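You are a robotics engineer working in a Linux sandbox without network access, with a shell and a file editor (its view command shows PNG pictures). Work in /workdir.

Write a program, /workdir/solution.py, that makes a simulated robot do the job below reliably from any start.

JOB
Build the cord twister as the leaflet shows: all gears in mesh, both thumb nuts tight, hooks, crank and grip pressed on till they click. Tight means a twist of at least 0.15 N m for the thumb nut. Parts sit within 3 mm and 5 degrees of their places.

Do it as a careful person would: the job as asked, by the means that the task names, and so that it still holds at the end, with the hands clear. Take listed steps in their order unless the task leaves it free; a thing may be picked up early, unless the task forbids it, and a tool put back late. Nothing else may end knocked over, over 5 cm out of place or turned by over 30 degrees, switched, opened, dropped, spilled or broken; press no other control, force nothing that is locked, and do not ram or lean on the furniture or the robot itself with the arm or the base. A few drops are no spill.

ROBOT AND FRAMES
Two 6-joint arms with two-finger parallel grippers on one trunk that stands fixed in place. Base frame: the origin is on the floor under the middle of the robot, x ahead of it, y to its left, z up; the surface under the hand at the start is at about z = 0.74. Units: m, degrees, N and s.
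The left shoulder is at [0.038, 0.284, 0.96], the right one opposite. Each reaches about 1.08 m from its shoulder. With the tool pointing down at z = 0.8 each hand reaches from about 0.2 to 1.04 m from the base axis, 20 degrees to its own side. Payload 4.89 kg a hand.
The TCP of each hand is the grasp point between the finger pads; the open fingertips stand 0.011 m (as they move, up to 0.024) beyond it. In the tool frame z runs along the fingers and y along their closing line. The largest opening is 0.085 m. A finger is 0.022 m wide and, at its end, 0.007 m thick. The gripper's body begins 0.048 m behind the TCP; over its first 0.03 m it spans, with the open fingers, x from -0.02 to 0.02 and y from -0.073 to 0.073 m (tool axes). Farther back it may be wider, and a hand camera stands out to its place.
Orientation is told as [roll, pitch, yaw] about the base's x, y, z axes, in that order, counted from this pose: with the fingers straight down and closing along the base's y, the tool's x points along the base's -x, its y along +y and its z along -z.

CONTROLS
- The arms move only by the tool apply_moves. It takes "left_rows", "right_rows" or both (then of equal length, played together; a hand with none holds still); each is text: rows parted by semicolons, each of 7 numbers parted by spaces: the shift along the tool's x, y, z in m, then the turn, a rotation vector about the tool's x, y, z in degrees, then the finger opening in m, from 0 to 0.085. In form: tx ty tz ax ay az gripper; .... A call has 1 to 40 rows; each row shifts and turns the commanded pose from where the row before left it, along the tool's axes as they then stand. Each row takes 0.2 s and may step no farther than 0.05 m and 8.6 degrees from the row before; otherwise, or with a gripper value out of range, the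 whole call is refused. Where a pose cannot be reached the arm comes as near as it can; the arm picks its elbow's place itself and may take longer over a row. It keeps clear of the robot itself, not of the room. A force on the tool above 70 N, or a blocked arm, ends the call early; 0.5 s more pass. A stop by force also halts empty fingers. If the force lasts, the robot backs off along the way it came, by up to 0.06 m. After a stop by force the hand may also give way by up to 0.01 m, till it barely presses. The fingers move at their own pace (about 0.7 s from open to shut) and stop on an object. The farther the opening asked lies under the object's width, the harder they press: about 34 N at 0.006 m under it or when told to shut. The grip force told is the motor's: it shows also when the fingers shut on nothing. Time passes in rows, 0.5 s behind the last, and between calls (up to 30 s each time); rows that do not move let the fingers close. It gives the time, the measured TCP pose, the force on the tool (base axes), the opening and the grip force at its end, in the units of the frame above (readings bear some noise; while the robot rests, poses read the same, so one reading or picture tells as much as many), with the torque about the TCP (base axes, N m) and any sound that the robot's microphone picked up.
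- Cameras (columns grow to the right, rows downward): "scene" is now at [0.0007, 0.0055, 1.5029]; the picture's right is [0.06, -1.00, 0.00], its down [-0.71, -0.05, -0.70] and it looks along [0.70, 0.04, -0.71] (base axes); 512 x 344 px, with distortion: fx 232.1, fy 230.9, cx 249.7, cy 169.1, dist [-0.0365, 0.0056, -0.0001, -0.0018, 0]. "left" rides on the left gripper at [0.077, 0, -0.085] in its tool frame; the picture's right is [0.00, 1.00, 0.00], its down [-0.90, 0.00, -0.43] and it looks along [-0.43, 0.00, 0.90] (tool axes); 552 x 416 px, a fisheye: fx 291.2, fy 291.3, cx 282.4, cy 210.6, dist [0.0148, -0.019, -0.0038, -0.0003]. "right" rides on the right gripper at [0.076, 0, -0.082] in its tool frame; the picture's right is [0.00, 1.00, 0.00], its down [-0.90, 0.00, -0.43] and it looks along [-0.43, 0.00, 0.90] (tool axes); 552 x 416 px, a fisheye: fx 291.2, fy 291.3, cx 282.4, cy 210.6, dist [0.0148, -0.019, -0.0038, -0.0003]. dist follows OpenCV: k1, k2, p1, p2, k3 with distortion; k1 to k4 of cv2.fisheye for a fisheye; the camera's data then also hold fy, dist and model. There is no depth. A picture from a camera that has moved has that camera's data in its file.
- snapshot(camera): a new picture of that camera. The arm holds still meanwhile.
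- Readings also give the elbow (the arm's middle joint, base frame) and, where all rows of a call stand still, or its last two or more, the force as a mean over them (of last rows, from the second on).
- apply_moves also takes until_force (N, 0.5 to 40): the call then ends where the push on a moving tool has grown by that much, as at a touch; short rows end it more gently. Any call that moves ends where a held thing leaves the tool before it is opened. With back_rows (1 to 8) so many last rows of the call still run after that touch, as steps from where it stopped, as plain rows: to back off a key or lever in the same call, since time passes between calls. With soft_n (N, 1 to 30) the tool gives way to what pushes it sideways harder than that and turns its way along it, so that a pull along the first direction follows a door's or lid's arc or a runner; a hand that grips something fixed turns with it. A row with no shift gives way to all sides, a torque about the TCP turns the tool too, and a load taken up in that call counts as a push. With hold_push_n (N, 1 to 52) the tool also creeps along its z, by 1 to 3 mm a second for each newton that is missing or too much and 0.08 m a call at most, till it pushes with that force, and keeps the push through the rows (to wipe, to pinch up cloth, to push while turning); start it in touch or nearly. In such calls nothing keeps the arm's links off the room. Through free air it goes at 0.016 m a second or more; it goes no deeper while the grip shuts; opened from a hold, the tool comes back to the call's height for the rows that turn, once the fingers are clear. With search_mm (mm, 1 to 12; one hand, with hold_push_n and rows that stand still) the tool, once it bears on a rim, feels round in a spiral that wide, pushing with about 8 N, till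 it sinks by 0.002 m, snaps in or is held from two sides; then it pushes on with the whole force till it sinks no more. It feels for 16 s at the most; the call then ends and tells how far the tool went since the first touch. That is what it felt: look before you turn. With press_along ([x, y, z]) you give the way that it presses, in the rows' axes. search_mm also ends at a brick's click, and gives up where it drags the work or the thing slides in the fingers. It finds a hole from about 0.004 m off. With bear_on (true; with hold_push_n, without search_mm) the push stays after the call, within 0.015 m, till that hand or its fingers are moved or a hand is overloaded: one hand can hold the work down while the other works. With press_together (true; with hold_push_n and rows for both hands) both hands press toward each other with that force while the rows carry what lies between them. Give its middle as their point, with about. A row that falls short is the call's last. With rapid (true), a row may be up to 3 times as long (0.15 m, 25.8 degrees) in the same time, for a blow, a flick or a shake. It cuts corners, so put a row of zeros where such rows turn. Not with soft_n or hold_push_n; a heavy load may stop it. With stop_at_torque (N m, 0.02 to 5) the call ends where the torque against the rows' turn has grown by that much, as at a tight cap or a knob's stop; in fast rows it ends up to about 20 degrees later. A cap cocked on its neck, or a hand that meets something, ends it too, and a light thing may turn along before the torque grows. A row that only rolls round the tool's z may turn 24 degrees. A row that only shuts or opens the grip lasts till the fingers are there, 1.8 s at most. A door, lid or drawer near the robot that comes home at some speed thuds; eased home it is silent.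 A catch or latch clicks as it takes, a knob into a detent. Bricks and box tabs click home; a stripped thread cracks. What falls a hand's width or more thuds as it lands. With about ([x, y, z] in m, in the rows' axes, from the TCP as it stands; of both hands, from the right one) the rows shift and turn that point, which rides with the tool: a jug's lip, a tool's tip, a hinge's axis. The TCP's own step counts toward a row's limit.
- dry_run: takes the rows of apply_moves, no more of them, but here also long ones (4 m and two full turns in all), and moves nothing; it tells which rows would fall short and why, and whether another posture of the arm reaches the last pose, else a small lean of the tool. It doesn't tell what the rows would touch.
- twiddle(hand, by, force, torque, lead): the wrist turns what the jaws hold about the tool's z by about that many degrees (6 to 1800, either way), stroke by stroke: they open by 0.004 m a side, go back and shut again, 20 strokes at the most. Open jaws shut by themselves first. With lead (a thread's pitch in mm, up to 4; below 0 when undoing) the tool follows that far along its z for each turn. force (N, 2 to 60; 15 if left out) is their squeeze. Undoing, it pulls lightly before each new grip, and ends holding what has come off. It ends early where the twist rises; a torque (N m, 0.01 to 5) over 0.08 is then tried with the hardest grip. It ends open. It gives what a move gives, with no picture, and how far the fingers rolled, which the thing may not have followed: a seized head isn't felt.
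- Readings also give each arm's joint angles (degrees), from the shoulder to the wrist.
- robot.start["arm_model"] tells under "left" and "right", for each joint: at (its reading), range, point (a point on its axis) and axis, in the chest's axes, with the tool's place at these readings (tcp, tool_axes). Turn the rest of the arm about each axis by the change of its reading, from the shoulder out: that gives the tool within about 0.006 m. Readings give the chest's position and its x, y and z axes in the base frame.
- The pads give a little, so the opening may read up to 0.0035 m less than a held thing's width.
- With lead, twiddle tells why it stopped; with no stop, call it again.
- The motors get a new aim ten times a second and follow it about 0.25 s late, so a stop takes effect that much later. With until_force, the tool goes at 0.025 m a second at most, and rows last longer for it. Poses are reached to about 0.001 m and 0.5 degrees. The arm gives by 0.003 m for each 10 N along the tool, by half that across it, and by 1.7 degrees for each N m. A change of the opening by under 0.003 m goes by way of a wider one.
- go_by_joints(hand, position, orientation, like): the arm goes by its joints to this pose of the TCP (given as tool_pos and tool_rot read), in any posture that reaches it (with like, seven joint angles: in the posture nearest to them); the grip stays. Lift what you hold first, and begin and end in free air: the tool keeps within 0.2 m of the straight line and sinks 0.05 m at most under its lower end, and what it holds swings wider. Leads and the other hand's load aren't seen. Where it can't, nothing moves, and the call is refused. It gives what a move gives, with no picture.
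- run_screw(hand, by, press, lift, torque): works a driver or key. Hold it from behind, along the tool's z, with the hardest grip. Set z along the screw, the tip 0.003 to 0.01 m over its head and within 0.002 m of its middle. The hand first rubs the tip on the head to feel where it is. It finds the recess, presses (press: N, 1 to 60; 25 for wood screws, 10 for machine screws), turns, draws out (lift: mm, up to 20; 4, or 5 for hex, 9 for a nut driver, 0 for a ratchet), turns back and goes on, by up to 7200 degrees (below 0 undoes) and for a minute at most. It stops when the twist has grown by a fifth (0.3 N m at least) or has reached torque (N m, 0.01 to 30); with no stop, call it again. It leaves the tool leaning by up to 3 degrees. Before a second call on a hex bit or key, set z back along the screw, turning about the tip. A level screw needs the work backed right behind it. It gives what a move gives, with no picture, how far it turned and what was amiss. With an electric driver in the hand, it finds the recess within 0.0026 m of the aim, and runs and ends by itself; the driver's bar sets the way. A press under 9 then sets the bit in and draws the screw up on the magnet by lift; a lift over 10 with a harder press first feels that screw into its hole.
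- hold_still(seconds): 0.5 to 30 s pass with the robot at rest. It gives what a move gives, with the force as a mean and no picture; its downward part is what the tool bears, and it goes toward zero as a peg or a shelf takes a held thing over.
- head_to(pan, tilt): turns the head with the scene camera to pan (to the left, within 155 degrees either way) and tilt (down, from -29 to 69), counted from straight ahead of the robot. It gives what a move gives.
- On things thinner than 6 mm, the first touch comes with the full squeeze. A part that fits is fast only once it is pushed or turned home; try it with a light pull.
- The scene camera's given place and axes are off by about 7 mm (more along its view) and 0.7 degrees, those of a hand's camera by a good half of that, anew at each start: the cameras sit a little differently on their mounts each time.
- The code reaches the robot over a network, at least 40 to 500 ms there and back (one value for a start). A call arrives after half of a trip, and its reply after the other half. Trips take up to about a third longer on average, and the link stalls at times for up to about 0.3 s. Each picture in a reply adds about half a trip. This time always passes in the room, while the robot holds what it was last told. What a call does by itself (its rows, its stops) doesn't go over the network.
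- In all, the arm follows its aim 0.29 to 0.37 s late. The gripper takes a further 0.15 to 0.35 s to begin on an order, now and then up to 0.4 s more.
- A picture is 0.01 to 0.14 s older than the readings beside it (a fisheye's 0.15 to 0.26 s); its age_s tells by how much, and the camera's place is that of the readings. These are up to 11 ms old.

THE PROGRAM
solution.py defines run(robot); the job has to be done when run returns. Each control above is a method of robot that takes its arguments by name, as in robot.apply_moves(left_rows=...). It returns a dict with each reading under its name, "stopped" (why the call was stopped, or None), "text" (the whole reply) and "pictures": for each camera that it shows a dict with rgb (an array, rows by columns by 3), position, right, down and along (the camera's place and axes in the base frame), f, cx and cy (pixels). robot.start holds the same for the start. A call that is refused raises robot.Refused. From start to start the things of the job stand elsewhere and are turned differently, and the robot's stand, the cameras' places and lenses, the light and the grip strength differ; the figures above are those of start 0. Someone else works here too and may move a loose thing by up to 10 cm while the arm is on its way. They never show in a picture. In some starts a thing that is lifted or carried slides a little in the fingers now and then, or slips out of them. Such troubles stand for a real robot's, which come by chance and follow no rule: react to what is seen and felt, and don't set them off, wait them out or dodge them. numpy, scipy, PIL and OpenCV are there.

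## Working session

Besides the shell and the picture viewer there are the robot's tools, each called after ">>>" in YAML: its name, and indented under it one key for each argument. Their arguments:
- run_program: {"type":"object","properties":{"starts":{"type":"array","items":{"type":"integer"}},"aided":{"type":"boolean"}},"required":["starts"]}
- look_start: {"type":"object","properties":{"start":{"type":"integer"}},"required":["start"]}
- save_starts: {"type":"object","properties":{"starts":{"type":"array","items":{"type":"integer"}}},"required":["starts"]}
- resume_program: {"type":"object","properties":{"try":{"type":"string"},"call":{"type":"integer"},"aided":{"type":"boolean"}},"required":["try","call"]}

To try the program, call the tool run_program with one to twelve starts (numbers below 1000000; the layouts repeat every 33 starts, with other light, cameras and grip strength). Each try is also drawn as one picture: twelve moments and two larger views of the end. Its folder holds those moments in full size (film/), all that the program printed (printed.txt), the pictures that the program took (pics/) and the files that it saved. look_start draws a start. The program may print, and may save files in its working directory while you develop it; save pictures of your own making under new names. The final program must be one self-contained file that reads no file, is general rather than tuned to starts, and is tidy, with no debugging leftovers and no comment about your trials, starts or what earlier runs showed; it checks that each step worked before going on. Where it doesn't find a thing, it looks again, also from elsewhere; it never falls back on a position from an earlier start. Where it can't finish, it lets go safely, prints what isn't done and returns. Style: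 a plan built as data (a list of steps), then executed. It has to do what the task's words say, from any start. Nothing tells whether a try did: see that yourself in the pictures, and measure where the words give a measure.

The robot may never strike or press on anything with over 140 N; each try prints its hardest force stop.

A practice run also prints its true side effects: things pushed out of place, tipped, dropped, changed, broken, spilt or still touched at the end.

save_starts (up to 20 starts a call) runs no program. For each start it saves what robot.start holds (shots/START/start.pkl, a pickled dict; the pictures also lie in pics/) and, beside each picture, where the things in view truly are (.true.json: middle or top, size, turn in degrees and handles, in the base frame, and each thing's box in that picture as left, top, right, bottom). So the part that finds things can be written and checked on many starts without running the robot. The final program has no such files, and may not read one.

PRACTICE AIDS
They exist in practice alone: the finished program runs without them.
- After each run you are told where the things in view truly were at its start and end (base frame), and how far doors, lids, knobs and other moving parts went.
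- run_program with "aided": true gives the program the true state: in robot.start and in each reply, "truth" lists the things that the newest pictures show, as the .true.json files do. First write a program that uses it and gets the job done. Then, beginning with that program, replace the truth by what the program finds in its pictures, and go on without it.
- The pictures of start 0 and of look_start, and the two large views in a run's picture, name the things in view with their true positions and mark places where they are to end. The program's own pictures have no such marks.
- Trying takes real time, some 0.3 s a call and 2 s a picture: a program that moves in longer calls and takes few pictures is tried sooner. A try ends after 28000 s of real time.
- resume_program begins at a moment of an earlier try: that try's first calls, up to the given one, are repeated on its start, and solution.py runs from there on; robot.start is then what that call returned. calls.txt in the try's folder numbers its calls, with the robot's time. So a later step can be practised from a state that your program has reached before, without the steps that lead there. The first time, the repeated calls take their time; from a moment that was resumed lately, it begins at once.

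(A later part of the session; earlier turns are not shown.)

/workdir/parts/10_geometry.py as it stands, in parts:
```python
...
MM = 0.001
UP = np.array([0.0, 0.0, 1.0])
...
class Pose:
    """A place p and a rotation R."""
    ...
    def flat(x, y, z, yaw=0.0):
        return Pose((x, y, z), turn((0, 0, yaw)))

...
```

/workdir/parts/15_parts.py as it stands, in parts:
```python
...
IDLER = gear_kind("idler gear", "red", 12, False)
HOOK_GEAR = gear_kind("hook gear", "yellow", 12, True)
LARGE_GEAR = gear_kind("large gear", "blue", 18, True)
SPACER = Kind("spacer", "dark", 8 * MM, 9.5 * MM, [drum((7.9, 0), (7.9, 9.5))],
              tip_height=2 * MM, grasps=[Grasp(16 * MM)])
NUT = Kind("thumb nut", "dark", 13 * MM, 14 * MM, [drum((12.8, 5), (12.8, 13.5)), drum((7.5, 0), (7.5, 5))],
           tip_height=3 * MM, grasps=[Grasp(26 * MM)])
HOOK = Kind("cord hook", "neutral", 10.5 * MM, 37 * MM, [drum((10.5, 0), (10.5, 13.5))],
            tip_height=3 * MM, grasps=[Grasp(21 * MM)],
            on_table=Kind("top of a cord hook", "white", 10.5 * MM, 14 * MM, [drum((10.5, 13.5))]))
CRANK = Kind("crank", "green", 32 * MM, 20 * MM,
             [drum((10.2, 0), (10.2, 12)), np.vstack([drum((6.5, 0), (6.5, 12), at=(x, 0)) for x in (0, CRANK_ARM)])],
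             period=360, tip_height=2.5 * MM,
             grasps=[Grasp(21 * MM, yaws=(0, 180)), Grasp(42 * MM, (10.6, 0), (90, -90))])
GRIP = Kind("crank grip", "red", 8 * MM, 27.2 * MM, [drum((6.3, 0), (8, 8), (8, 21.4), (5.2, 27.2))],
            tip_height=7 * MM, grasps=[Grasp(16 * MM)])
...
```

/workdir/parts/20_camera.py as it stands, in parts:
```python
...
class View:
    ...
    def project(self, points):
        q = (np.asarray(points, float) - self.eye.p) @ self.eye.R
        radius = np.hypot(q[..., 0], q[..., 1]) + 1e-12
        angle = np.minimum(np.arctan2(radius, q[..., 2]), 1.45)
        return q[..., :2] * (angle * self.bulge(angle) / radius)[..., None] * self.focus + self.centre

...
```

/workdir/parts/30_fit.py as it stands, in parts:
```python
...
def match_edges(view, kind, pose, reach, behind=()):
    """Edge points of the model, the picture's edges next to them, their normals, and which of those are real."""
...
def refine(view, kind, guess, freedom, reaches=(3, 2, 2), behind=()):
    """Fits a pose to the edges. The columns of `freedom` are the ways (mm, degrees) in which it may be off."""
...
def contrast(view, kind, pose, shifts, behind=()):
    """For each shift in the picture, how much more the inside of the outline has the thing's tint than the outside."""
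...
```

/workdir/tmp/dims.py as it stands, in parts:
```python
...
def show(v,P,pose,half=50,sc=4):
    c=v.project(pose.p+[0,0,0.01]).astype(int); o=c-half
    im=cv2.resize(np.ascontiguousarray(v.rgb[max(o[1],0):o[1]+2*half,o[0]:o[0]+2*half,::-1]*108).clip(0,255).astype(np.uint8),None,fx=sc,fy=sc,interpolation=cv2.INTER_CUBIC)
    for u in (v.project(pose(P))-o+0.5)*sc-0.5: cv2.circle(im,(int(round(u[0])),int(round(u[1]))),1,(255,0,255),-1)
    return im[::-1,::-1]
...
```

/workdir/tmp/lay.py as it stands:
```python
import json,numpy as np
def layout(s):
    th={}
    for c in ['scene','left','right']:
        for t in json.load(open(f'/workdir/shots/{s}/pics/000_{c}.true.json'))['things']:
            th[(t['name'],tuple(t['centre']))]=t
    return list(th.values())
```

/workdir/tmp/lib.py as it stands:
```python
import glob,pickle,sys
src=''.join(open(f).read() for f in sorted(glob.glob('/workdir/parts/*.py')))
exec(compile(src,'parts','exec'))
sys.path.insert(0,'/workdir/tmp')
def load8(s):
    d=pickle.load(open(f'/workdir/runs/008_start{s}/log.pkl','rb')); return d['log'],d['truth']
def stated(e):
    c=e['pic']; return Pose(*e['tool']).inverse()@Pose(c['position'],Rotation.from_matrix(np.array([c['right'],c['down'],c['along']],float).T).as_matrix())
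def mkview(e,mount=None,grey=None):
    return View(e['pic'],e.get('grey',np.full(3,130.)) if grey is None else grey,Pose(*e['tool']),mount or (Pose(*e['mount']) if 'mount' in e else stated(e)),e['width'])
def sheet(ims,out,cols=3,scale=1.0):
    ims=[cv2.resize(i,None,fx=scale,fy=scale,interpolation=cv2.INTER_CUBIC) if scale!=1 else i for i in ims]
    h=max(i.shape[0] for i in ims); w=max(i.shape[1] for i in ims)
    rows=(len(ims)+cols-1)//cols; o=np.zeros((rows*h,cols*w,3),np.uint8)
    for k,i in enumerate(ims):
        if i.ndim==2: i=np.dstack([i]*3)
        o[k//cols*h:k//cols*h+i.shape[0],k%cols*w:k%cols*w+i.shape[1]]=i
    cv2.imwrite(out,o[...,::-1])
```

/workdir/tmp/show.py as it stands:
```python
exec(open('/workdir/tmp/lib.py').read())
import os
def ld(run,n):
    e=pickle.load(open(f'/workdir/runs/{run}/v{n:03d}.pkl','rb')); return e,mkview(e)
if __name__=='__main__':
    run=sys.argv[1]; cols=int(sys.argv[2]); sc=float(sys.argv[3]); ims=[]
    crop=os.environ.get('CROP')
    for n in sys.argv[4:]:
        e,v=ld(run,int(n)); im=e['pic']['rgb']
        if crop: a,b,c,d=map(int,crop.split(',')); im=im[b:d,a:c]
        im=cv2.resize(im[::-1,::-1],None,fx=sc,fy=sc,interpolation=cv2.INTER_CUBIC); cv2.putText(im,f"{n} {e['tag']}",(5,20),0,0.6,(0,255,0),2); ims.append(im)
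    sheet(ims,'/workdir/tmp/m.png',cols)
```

View /workdir/tmp/m.png

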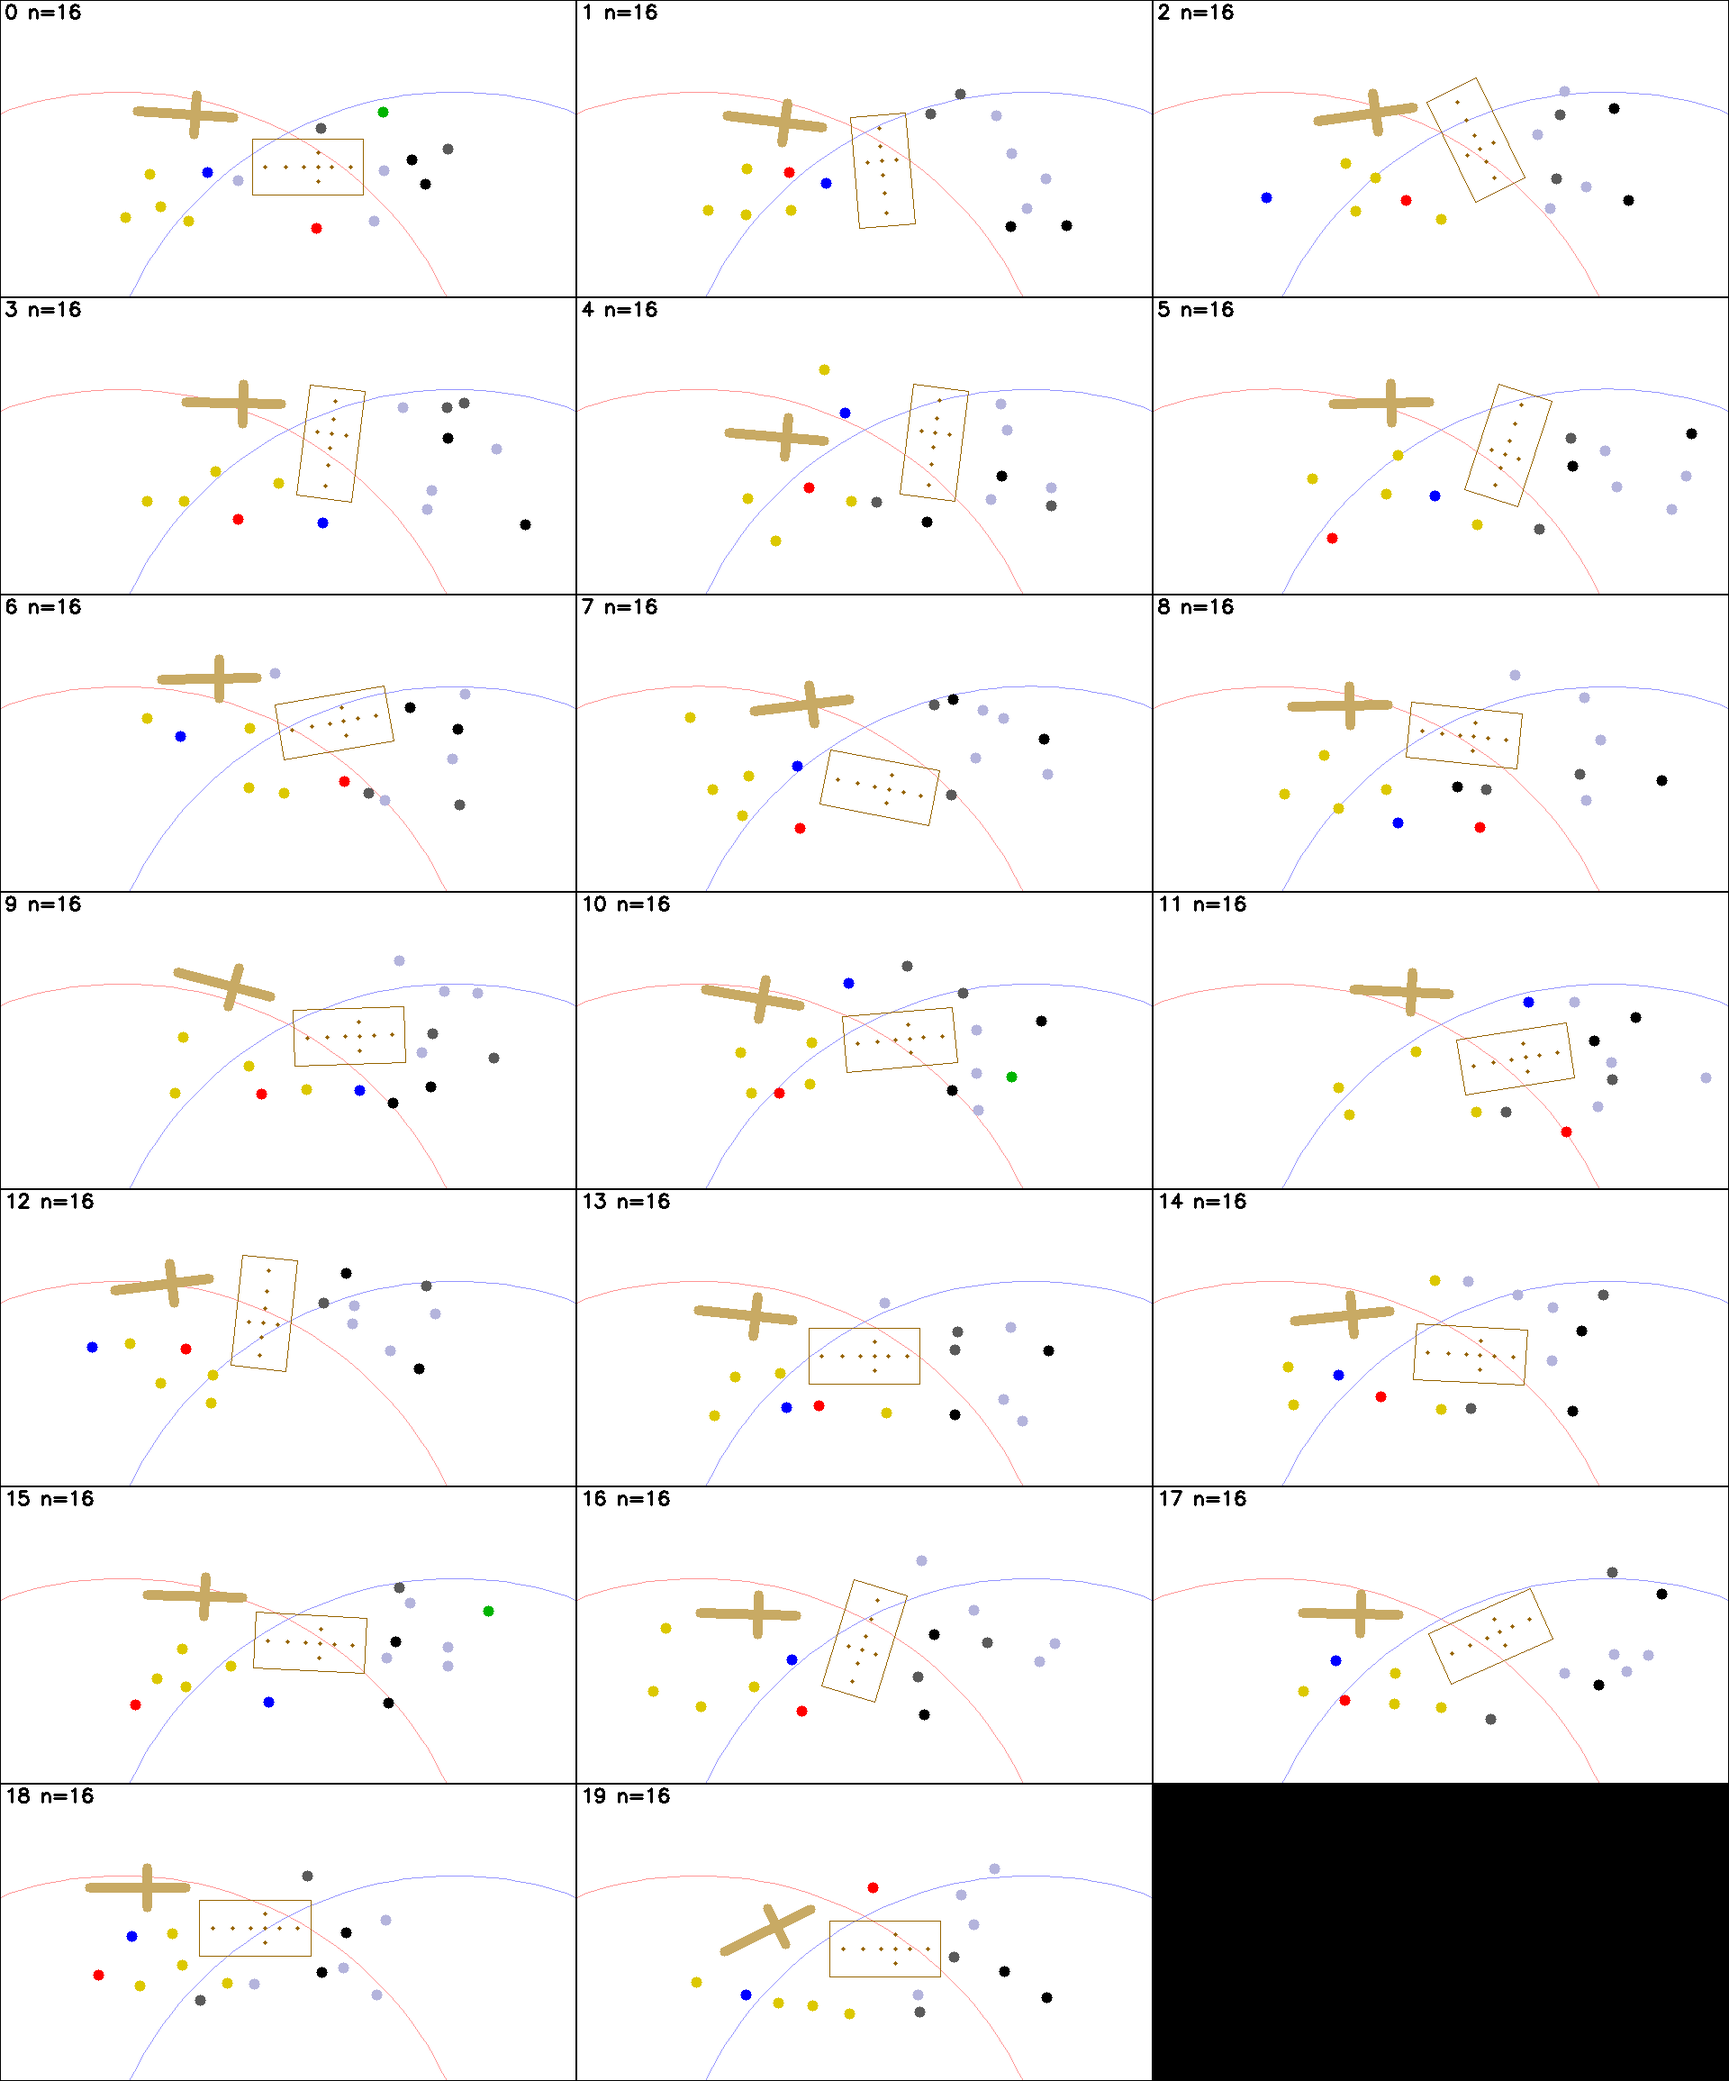

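```bash
cd /workdir; timeout 500 python3 tmp/b1.py | cut -c1-150 | grep -v "^  1"; grep -n "survey" -B3 -A8 runs/008_start0/solution.py | tail -50; tail -30 runs/012_start0/log.txt; cat runs/012_start0/printed.txt | tail -30
```

```text
0 base 0.99 0.99 [0.03 0.04] -0.0 6.9
 plate 0.99 [ 0.85  0.   -4.  ] -0.1 14.5
  rejected [('spacer', array([ 1.12, -0.71]), 0.47), ('spacer', array([ 0.56, -0.63]), 0.74), ('thumb nut', array([ 1.13, -0.7 ]), 0.5), ('crank', arr
2 base 1.0 0.99 [ 0.06 -0.03] 0.1 4.8
 plate 1.0 [-0.44  0.68 -4.  ] 0.1 12.5
  rejected [('spacer', array([ 0.93, -0.44]), 0.5), ('spacer', array([ 1.13, -0.71]), 0.59), ('spacer', array([0.89, 0.16]), 0.61), ('spacer', array([
4 base 1.0 0.99 [-0.43 -0.14] 0.3 5.9
 plate 1.0 [ 0.48 -0.84 -4.  ] -0.3 14.4
  rejected [('spacer', array([0.89, 0.2 ]), 0.53), ('spacer', array([ 0.56, -0.64]), 0.77), ('spacer', array([0.81, 0.2 ]), 0.54), ('crank', array([ 0
6 base 0.93 0.99 [-0.09  0.45] 0.2 6.0
 plate 1.0 [ 0.25 -0.01 -4.  ] 0.1 13.9
  rejected [('spacer', array([ 0.91, -0.31]), 0.51), ('spacer', array([ 0.86, -0.42]), 0.56), ('spacer', array([ 0.92, -0.31]), 0.59), ('crank', array
9 base 0.95 0.99 [-0.1  -0.06] 0.0 6.2
 plate 1.0 [-0.07 -0.3  -4.  ] -0.3 16.1
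  rejected [('spacer', array([0.94, 0.15]), 0.46), ('spacer', array([ 0.71, -0.36]), 0.49), ('spacer', array([ 0.71, -0.36]), 0.49), ('thumb nut', arr
12 base 1.0 0.97 [ 0.03 -0.38] 0.2 5.6
 plate 0.98 [-0.14 -0.25 -4.  ] 0.1 13.2
  rejected [('spacer', array([ 0.99, -0.14]), 0.56), ('spacer', array([ 0.75, -0.33]), 0.46), ('crank', array([0.68, 0.01]), 0.92)]
582-    for h,ys in (('left',(0.42,0.12)),('right',(-0.5,-0.18))):
583-        a=arms[h]
584-        for x,y,lean in ((0.68,ys[0],0),(0.86,ys[0],15),(0.86,ys[1],15),(0.68,ys[1],0)):
585:            a.move(Leg(a.drawn_in(Pose((x,y,1.0),tool_axes(0,lean))),rest=2)); snap(a,'survey')
586-        c=np.array(b['centre']); az=a.azimuth(Pose(c,tool_axes(0)))
587-        for yaw,lean,d in ((-110,0,0.2),(-45,25,0.2),(0,0,0.17),(45,-10,0.24),(110,10,0.2)):
588-            R=tool_axes(az+yaw,lean); eye=np.array([0.077,0,-0.085]); ax=np.array([-0.25,0,0.968])
589-            a.move(Leg(a.drawn_in(Pose(c-R@(eye+ax*d),R)),rest=2)); snap(a,'cal')
590-        if h=='left':
591-            c=np.array(pl['centre'])
592-            for yaw,lean,d in ((-80,0,0.17),(0,25,0.17),(0,0,0.17),(80,0,0.17)):
593-                R=tool_axes(yaw,lean); a.move(Leg(a.drawn_in(Pose(c-R@(eye+ax*d),R)),rest=2)); snap(a,'plate')
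 push 10 {'search_mm': 3} [-2.7 -1.3  0.7] [-0.4 -0.6  1.4] 20.7 ['the right tool went since the first touch: [-0.0019, -0.0014, 0.0002]', 'stopped in row 6 (right hand): it sank and bears again, or is held from two sides; the commanded pose is now the measured one']
 push 20 {} [-2.2 -0.9  0.4] [-5.5 -2.3 18.9] 20.7 []
# 185 pick cord hook found [-0.6  0.1  0. ] -179.4 q 0.96
 down True [-0.1 -0.   0.6] [0.  0.  0.2]
 shut [-0.1 -0.   0.5] 20.9 32.6 [0.1 0.7 0.4]
# 189  inhand False [-0.4 -0.  27.5] was [-0.   0.  27.5] turn [ 0.   -0.04 -0.03] q 0.5
# 189  base [-1.1 -1.   0. ] 0.09 q 0.92
 above [ 0.  -0.2  8.6] [-0.3  0.6  0.8]
 in True [ 0.3 -0.2  0.4] aim [ 0.  0. -2.] [-1.9 -0.7  5.8] [-0.03, 0.08, 0.01] ['heard: snap']
 push 10 {'search_mm': 3} [-1.4 -1.2  0.7] [ 1.3 -0.4  1.6] 20.9 ['the right tool went since the first touch: [-0.0014, -0.0009, 0.0002]', 'stopped in row 6 (right hand): it sank and bears again, or is held from two sides; the commanded pose is now the measured one']
 push 20 {} [-1.  -0.9  0.4] [-4.7 -2.2 20.2] 20.9 []
# 199 pick crank found [0.3 0.2 0. ] -25.7 q 0.88
 down True [-0.4  0.4 -1. ] [0.4 0.5 0.7]
 shut [-0.4  0.3 -1. ] 21.1 32.8 [-0.7 -0.8  0. ]
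# 203  inhand False [-0.9  0.1 25.5] was [-0.5  0.  25.5] turn [ 0.   -0.03 -0.09] q 0.87
# 203  base [-0.  -0.3  0. ] -0.22 q 1.0
 above [-0.1  0.2  7.6] [-0.2 -0.3  0.2]
 in True [-0.2 -0.   0.6] aim [ 0.  0. -2.] [-1.9  1.3  4.7] [-0.04, 0.06, 0.01] ['heard: snap']
 push 10 {'search_mm': 3} [-1.7 -1.7  0.9] [-0.4  1.4  0.6] 21.1 ['the right tool went since the first touch: [-0.0019, -0.0015, 0.0003]', 'stopped in row 6 (right hand): it sank and bears again, or is held from two sides; the commanded pose is now the measured one']
 push 20 {} [-1.5 -1.5  0.5] [-4.9 -2.2 17.4] 21.1 []
 push 30 {} [-1.5 -0.8 -3.3] [-7.5 -2.9 25.3] 21.1 []
# 214 pick crank grip found [-0.4  0.2  0. ] 161.8 q 0.94
 down True [-0.1 -0.3 -0.7] [ 0.4  0.4 -0.1]
 shut [-0.2  0.8 -0.5] 16.6 20.9 [ 0.5  0.1 -0.3]
# 218  inhand False [-0.6  0.  30.8] was [-0.2  0.  30.8] turn [ 0.   -0.02  0.06] q 0.76
# 218  base [-1.4 -0.4  0. ] 0.15 q 1.0
 above [-0.1 -0.9  8.1] [0.1 0.1 0.1]
 in True [ 0.2 -0.6  0.1] aim [ 0.  0. -2.] [-0.2  0.2  4.8] [0.0, 0.0, -0.02] ['heard: snap']
 push 10 {'search_mm': 3} [-0.3  0.6 -1.5] [ 0.9 -0.9  1.2] 16.6 ['the right tool went since the first touch: [-0.0005, 0.001, -0.0016]', 'stopped in row 6 (right hand): it sank and bears again, or is held from two sides; the commanded pose is now the measured one']
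 push 20 {} [-0.5  0.3 -4.9] [-3.  -1.6 17.7] 16.6 []
done
```

View /workdir/tmp/m.png

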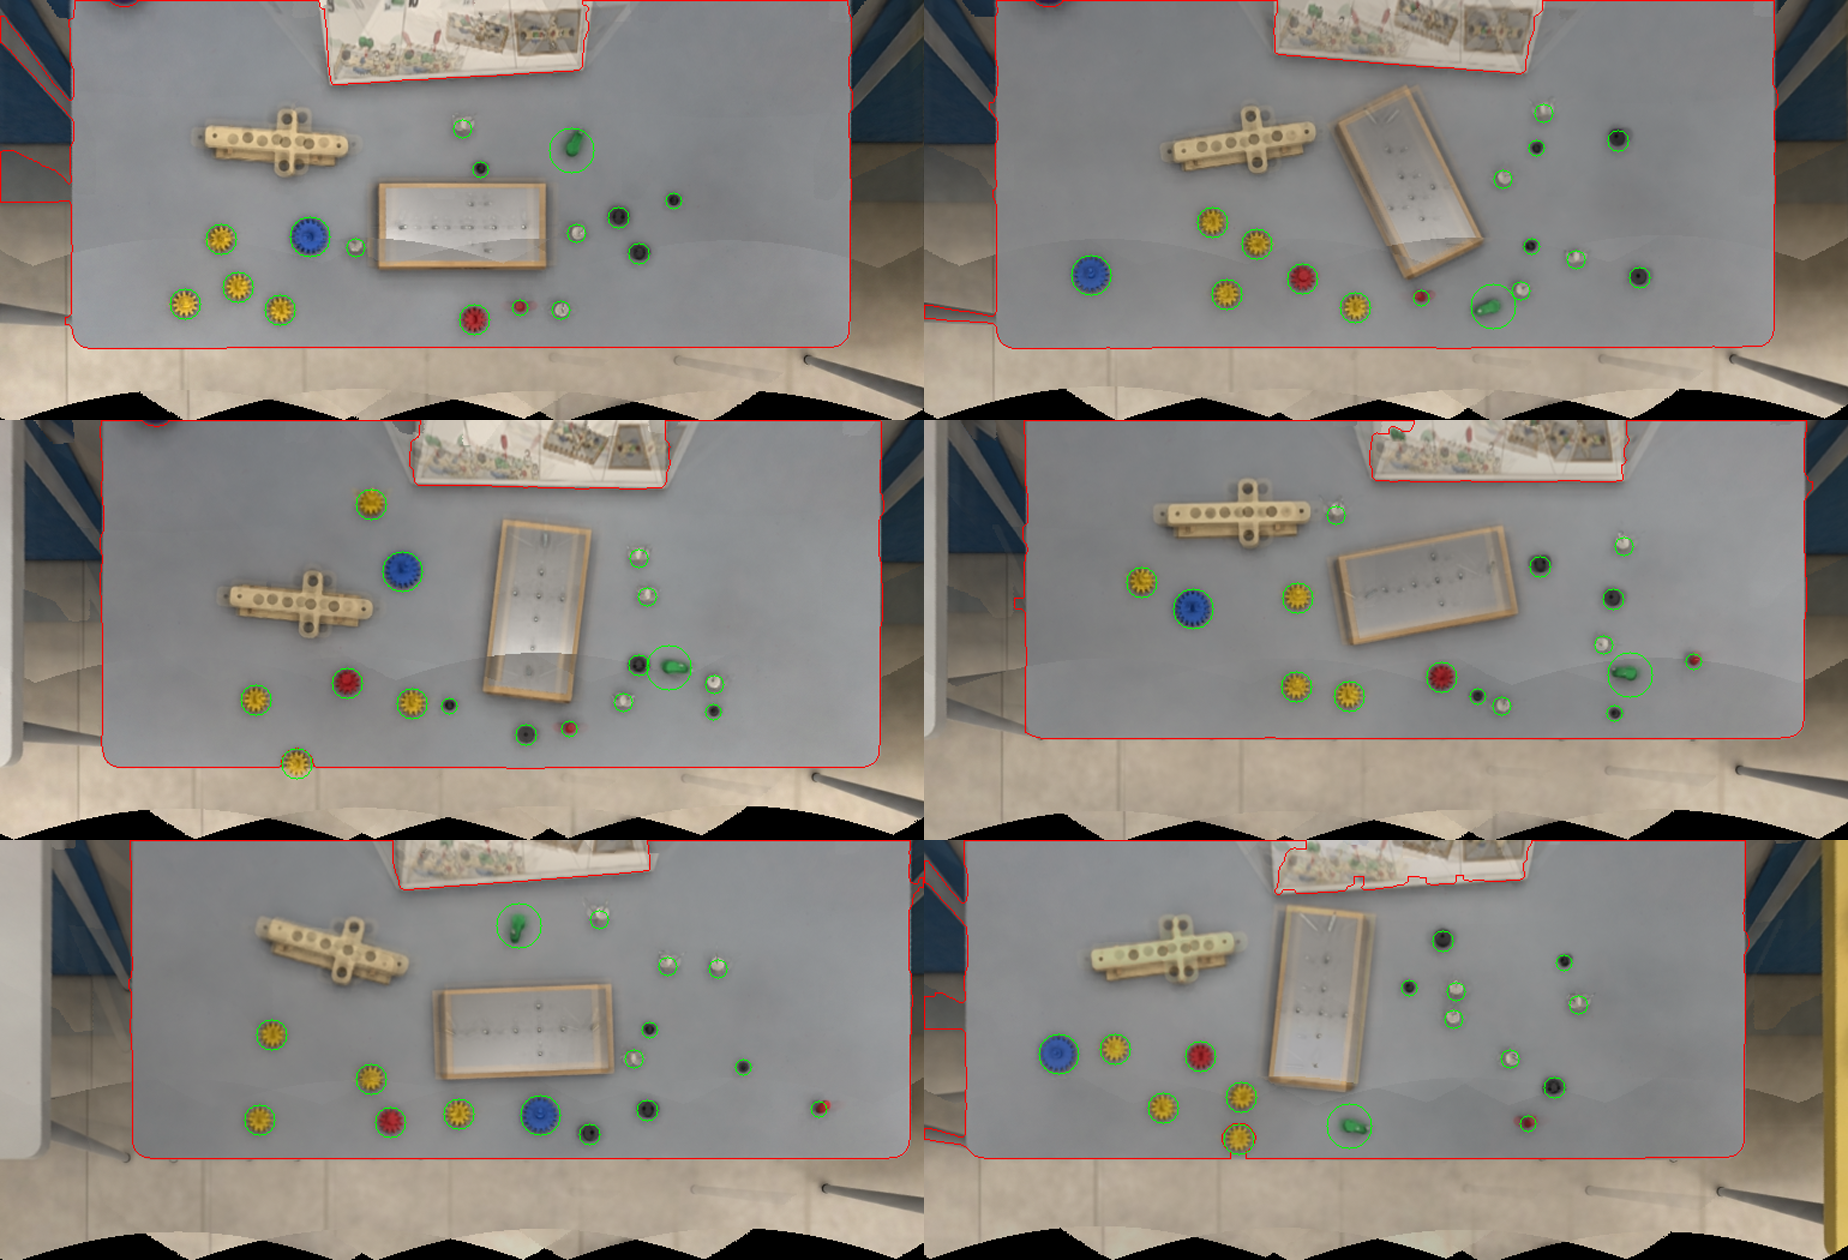

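```bash
cd /workdir; cat > tmp/c2.py <<'E'
exec(open('/workdir/tmp/show.py').read().split("if __name__")[0])
np.set_printoptions(precision=1,suppress=True,linewidth=200)
L=[(30,IDLER,.4,34.5),(42,HOOK_GEAR,-.6,34.3),(53,HOOK_GEAR,.4,33.8),(64,HOOK_GEAR,-.6,32.7),(75,HOOK_GEAR,.3,32.6),(88,LARGE_GEAR,.1,34.8),(101,SPACER,-.1,26.9),(112,SPACER,-1.1,26.6),(141,NUT,0,27.6),(157,NUT,.3,27.8),(175,HOOK,-1.5,27),(189,HOOK,0,27.5),(203,CRANK,-.5,25.5),(218,GRIP,-.2,30.8)]
ims=[]
for n,kind,x,z in L:
    e,v=ld('012_start0',n); R=v.tool.R; p=v.tool((x*MM,0,z*MM))
    turns=np.arange(0,kind.period,2) if kind.period else [0]
    poses=[Pose.flat(*p,t) for t in turns]; g=max(poses,key=lambda q:contrast(v,kind,q,np.zeros((1,2)))[0])
    out=[]
    for loose in (0,1):
        F=np.zeros((6,5)); F[:3,0]=R[:,0]*3; F[:3,1]=R[:,1]*.5; F[:3,2]=UP*(3 if loose else 0.05); F[3:,3]=R[:,1]*(5 if loose else 0.3); F[5,4]=5
        pose,q=refine(v,kind,g,F,(4,3,2)); out.append(f"{(pose.p-g.p)@R*1000} tilt {pose.tilt:.1f} q {q:.2f}")
        if not loose:
            pts,px,nr,real=match_edges(v,kind,pose,2); c=v.project(pose.p+UP*.008).astype(int); im=e['pic']['rgb'].copy()
            im=cv2.resize(im[c[1]-60:c[1]+60,c[0]-60:c[0]+60],None,fx=3,fy=3,interpolation=cv2.INTER_CUBIC)
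            for a,r in zip(v.project(pose(pts))[::2],real[::2]): cv2.circle(im,tuple(((a-c+60.5)*3).astype(int)),1,(0,255,0) if r else (255,0,0),-1)
            ims.append(im[::-1,::-1])
    print(n,kind.name,out)
sheet(ims,'/workdir/tmp/m.png',5)
E
python3 tmp/c2.py
```

```text
30 idler gear ['[0.1 0.1 0. ] tilt 0.1 q 0.94', '[-0.5  0.1  0.8] tilt 0.5 q 0.94']
42 hook gear ['[0.2 0.1 0. ] tilt 0.0 q 0.97', '[0.  0.  0.4] tilt 0.2 q 0.98']
53 hook gear ['[-0.3  0.  -0. ] tilt 0.1 q 0.98', '[-0.1  0.  -0.3] tilt 0.1 q 0.97']
64 hook gear ['[0.2 0.1 0. ] tilt 0.1 q 0.98', '[-0.1  0.1  0.2] tilt 1.0 q 0.93']
75 hook gear ['[-0.3  0.  -0. ] tilt 0.1 q 0.95', '[ 0.3 -0.  -1. ] tilt 0.1 q 0.97']
88 large gear ['[-0.3  0.1 -0. ] tilt 0.2 q 0.97', '[-0.2  0.1 -0.1] tilt 0.5 q 0.98']
101 spacer ['[0.  0.2 0. ] tilt 0.0 q 1.00', '[-1.6  0.2  2.6] tilt 0.7 q 1.00']
112 spacer ['[-0.2  0.1  0. ] tilt 0.0 q 1.00', '[-1.9  0.1  2.6] tilt 0.0 q 1.00']
141 thumb nut ['[-0.2  0.1  0. ] tilt 0.0 q 0.93', '[-1.1  0.1  1.4] tilt 0.2 q 0.97']
157 thumb nut ['[-0.2  0.1  0. ] tilt 0.1 q 0.89', '[-1.2  0.1  1.5] tilt 0.5 q 0.98']
175 cord hook ['[-0.8  0.1  0. ] tilt 0.0 q 0.87', '[-1.9  0.   1.8] tilt 0.6 q 0.88']
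189 cord hook ['[-0.8  0.1  0. ] tilt 0.0 q 0.70', '[-1.3  0.1  0.6] tilt 1.0 q 0.72']
203 crank ['[-0.4  0.1 -0. ] tilt 0.0 q 0.90', '[-0.4  0.  -0.7] tilt 4.5 q 0.92']
218 crank grip ['[-0.4  0.   0. ] tilt 0.0 q 0.78', '[-0.5  0.  -0.1] tilt 0.4 q 0.76']
```

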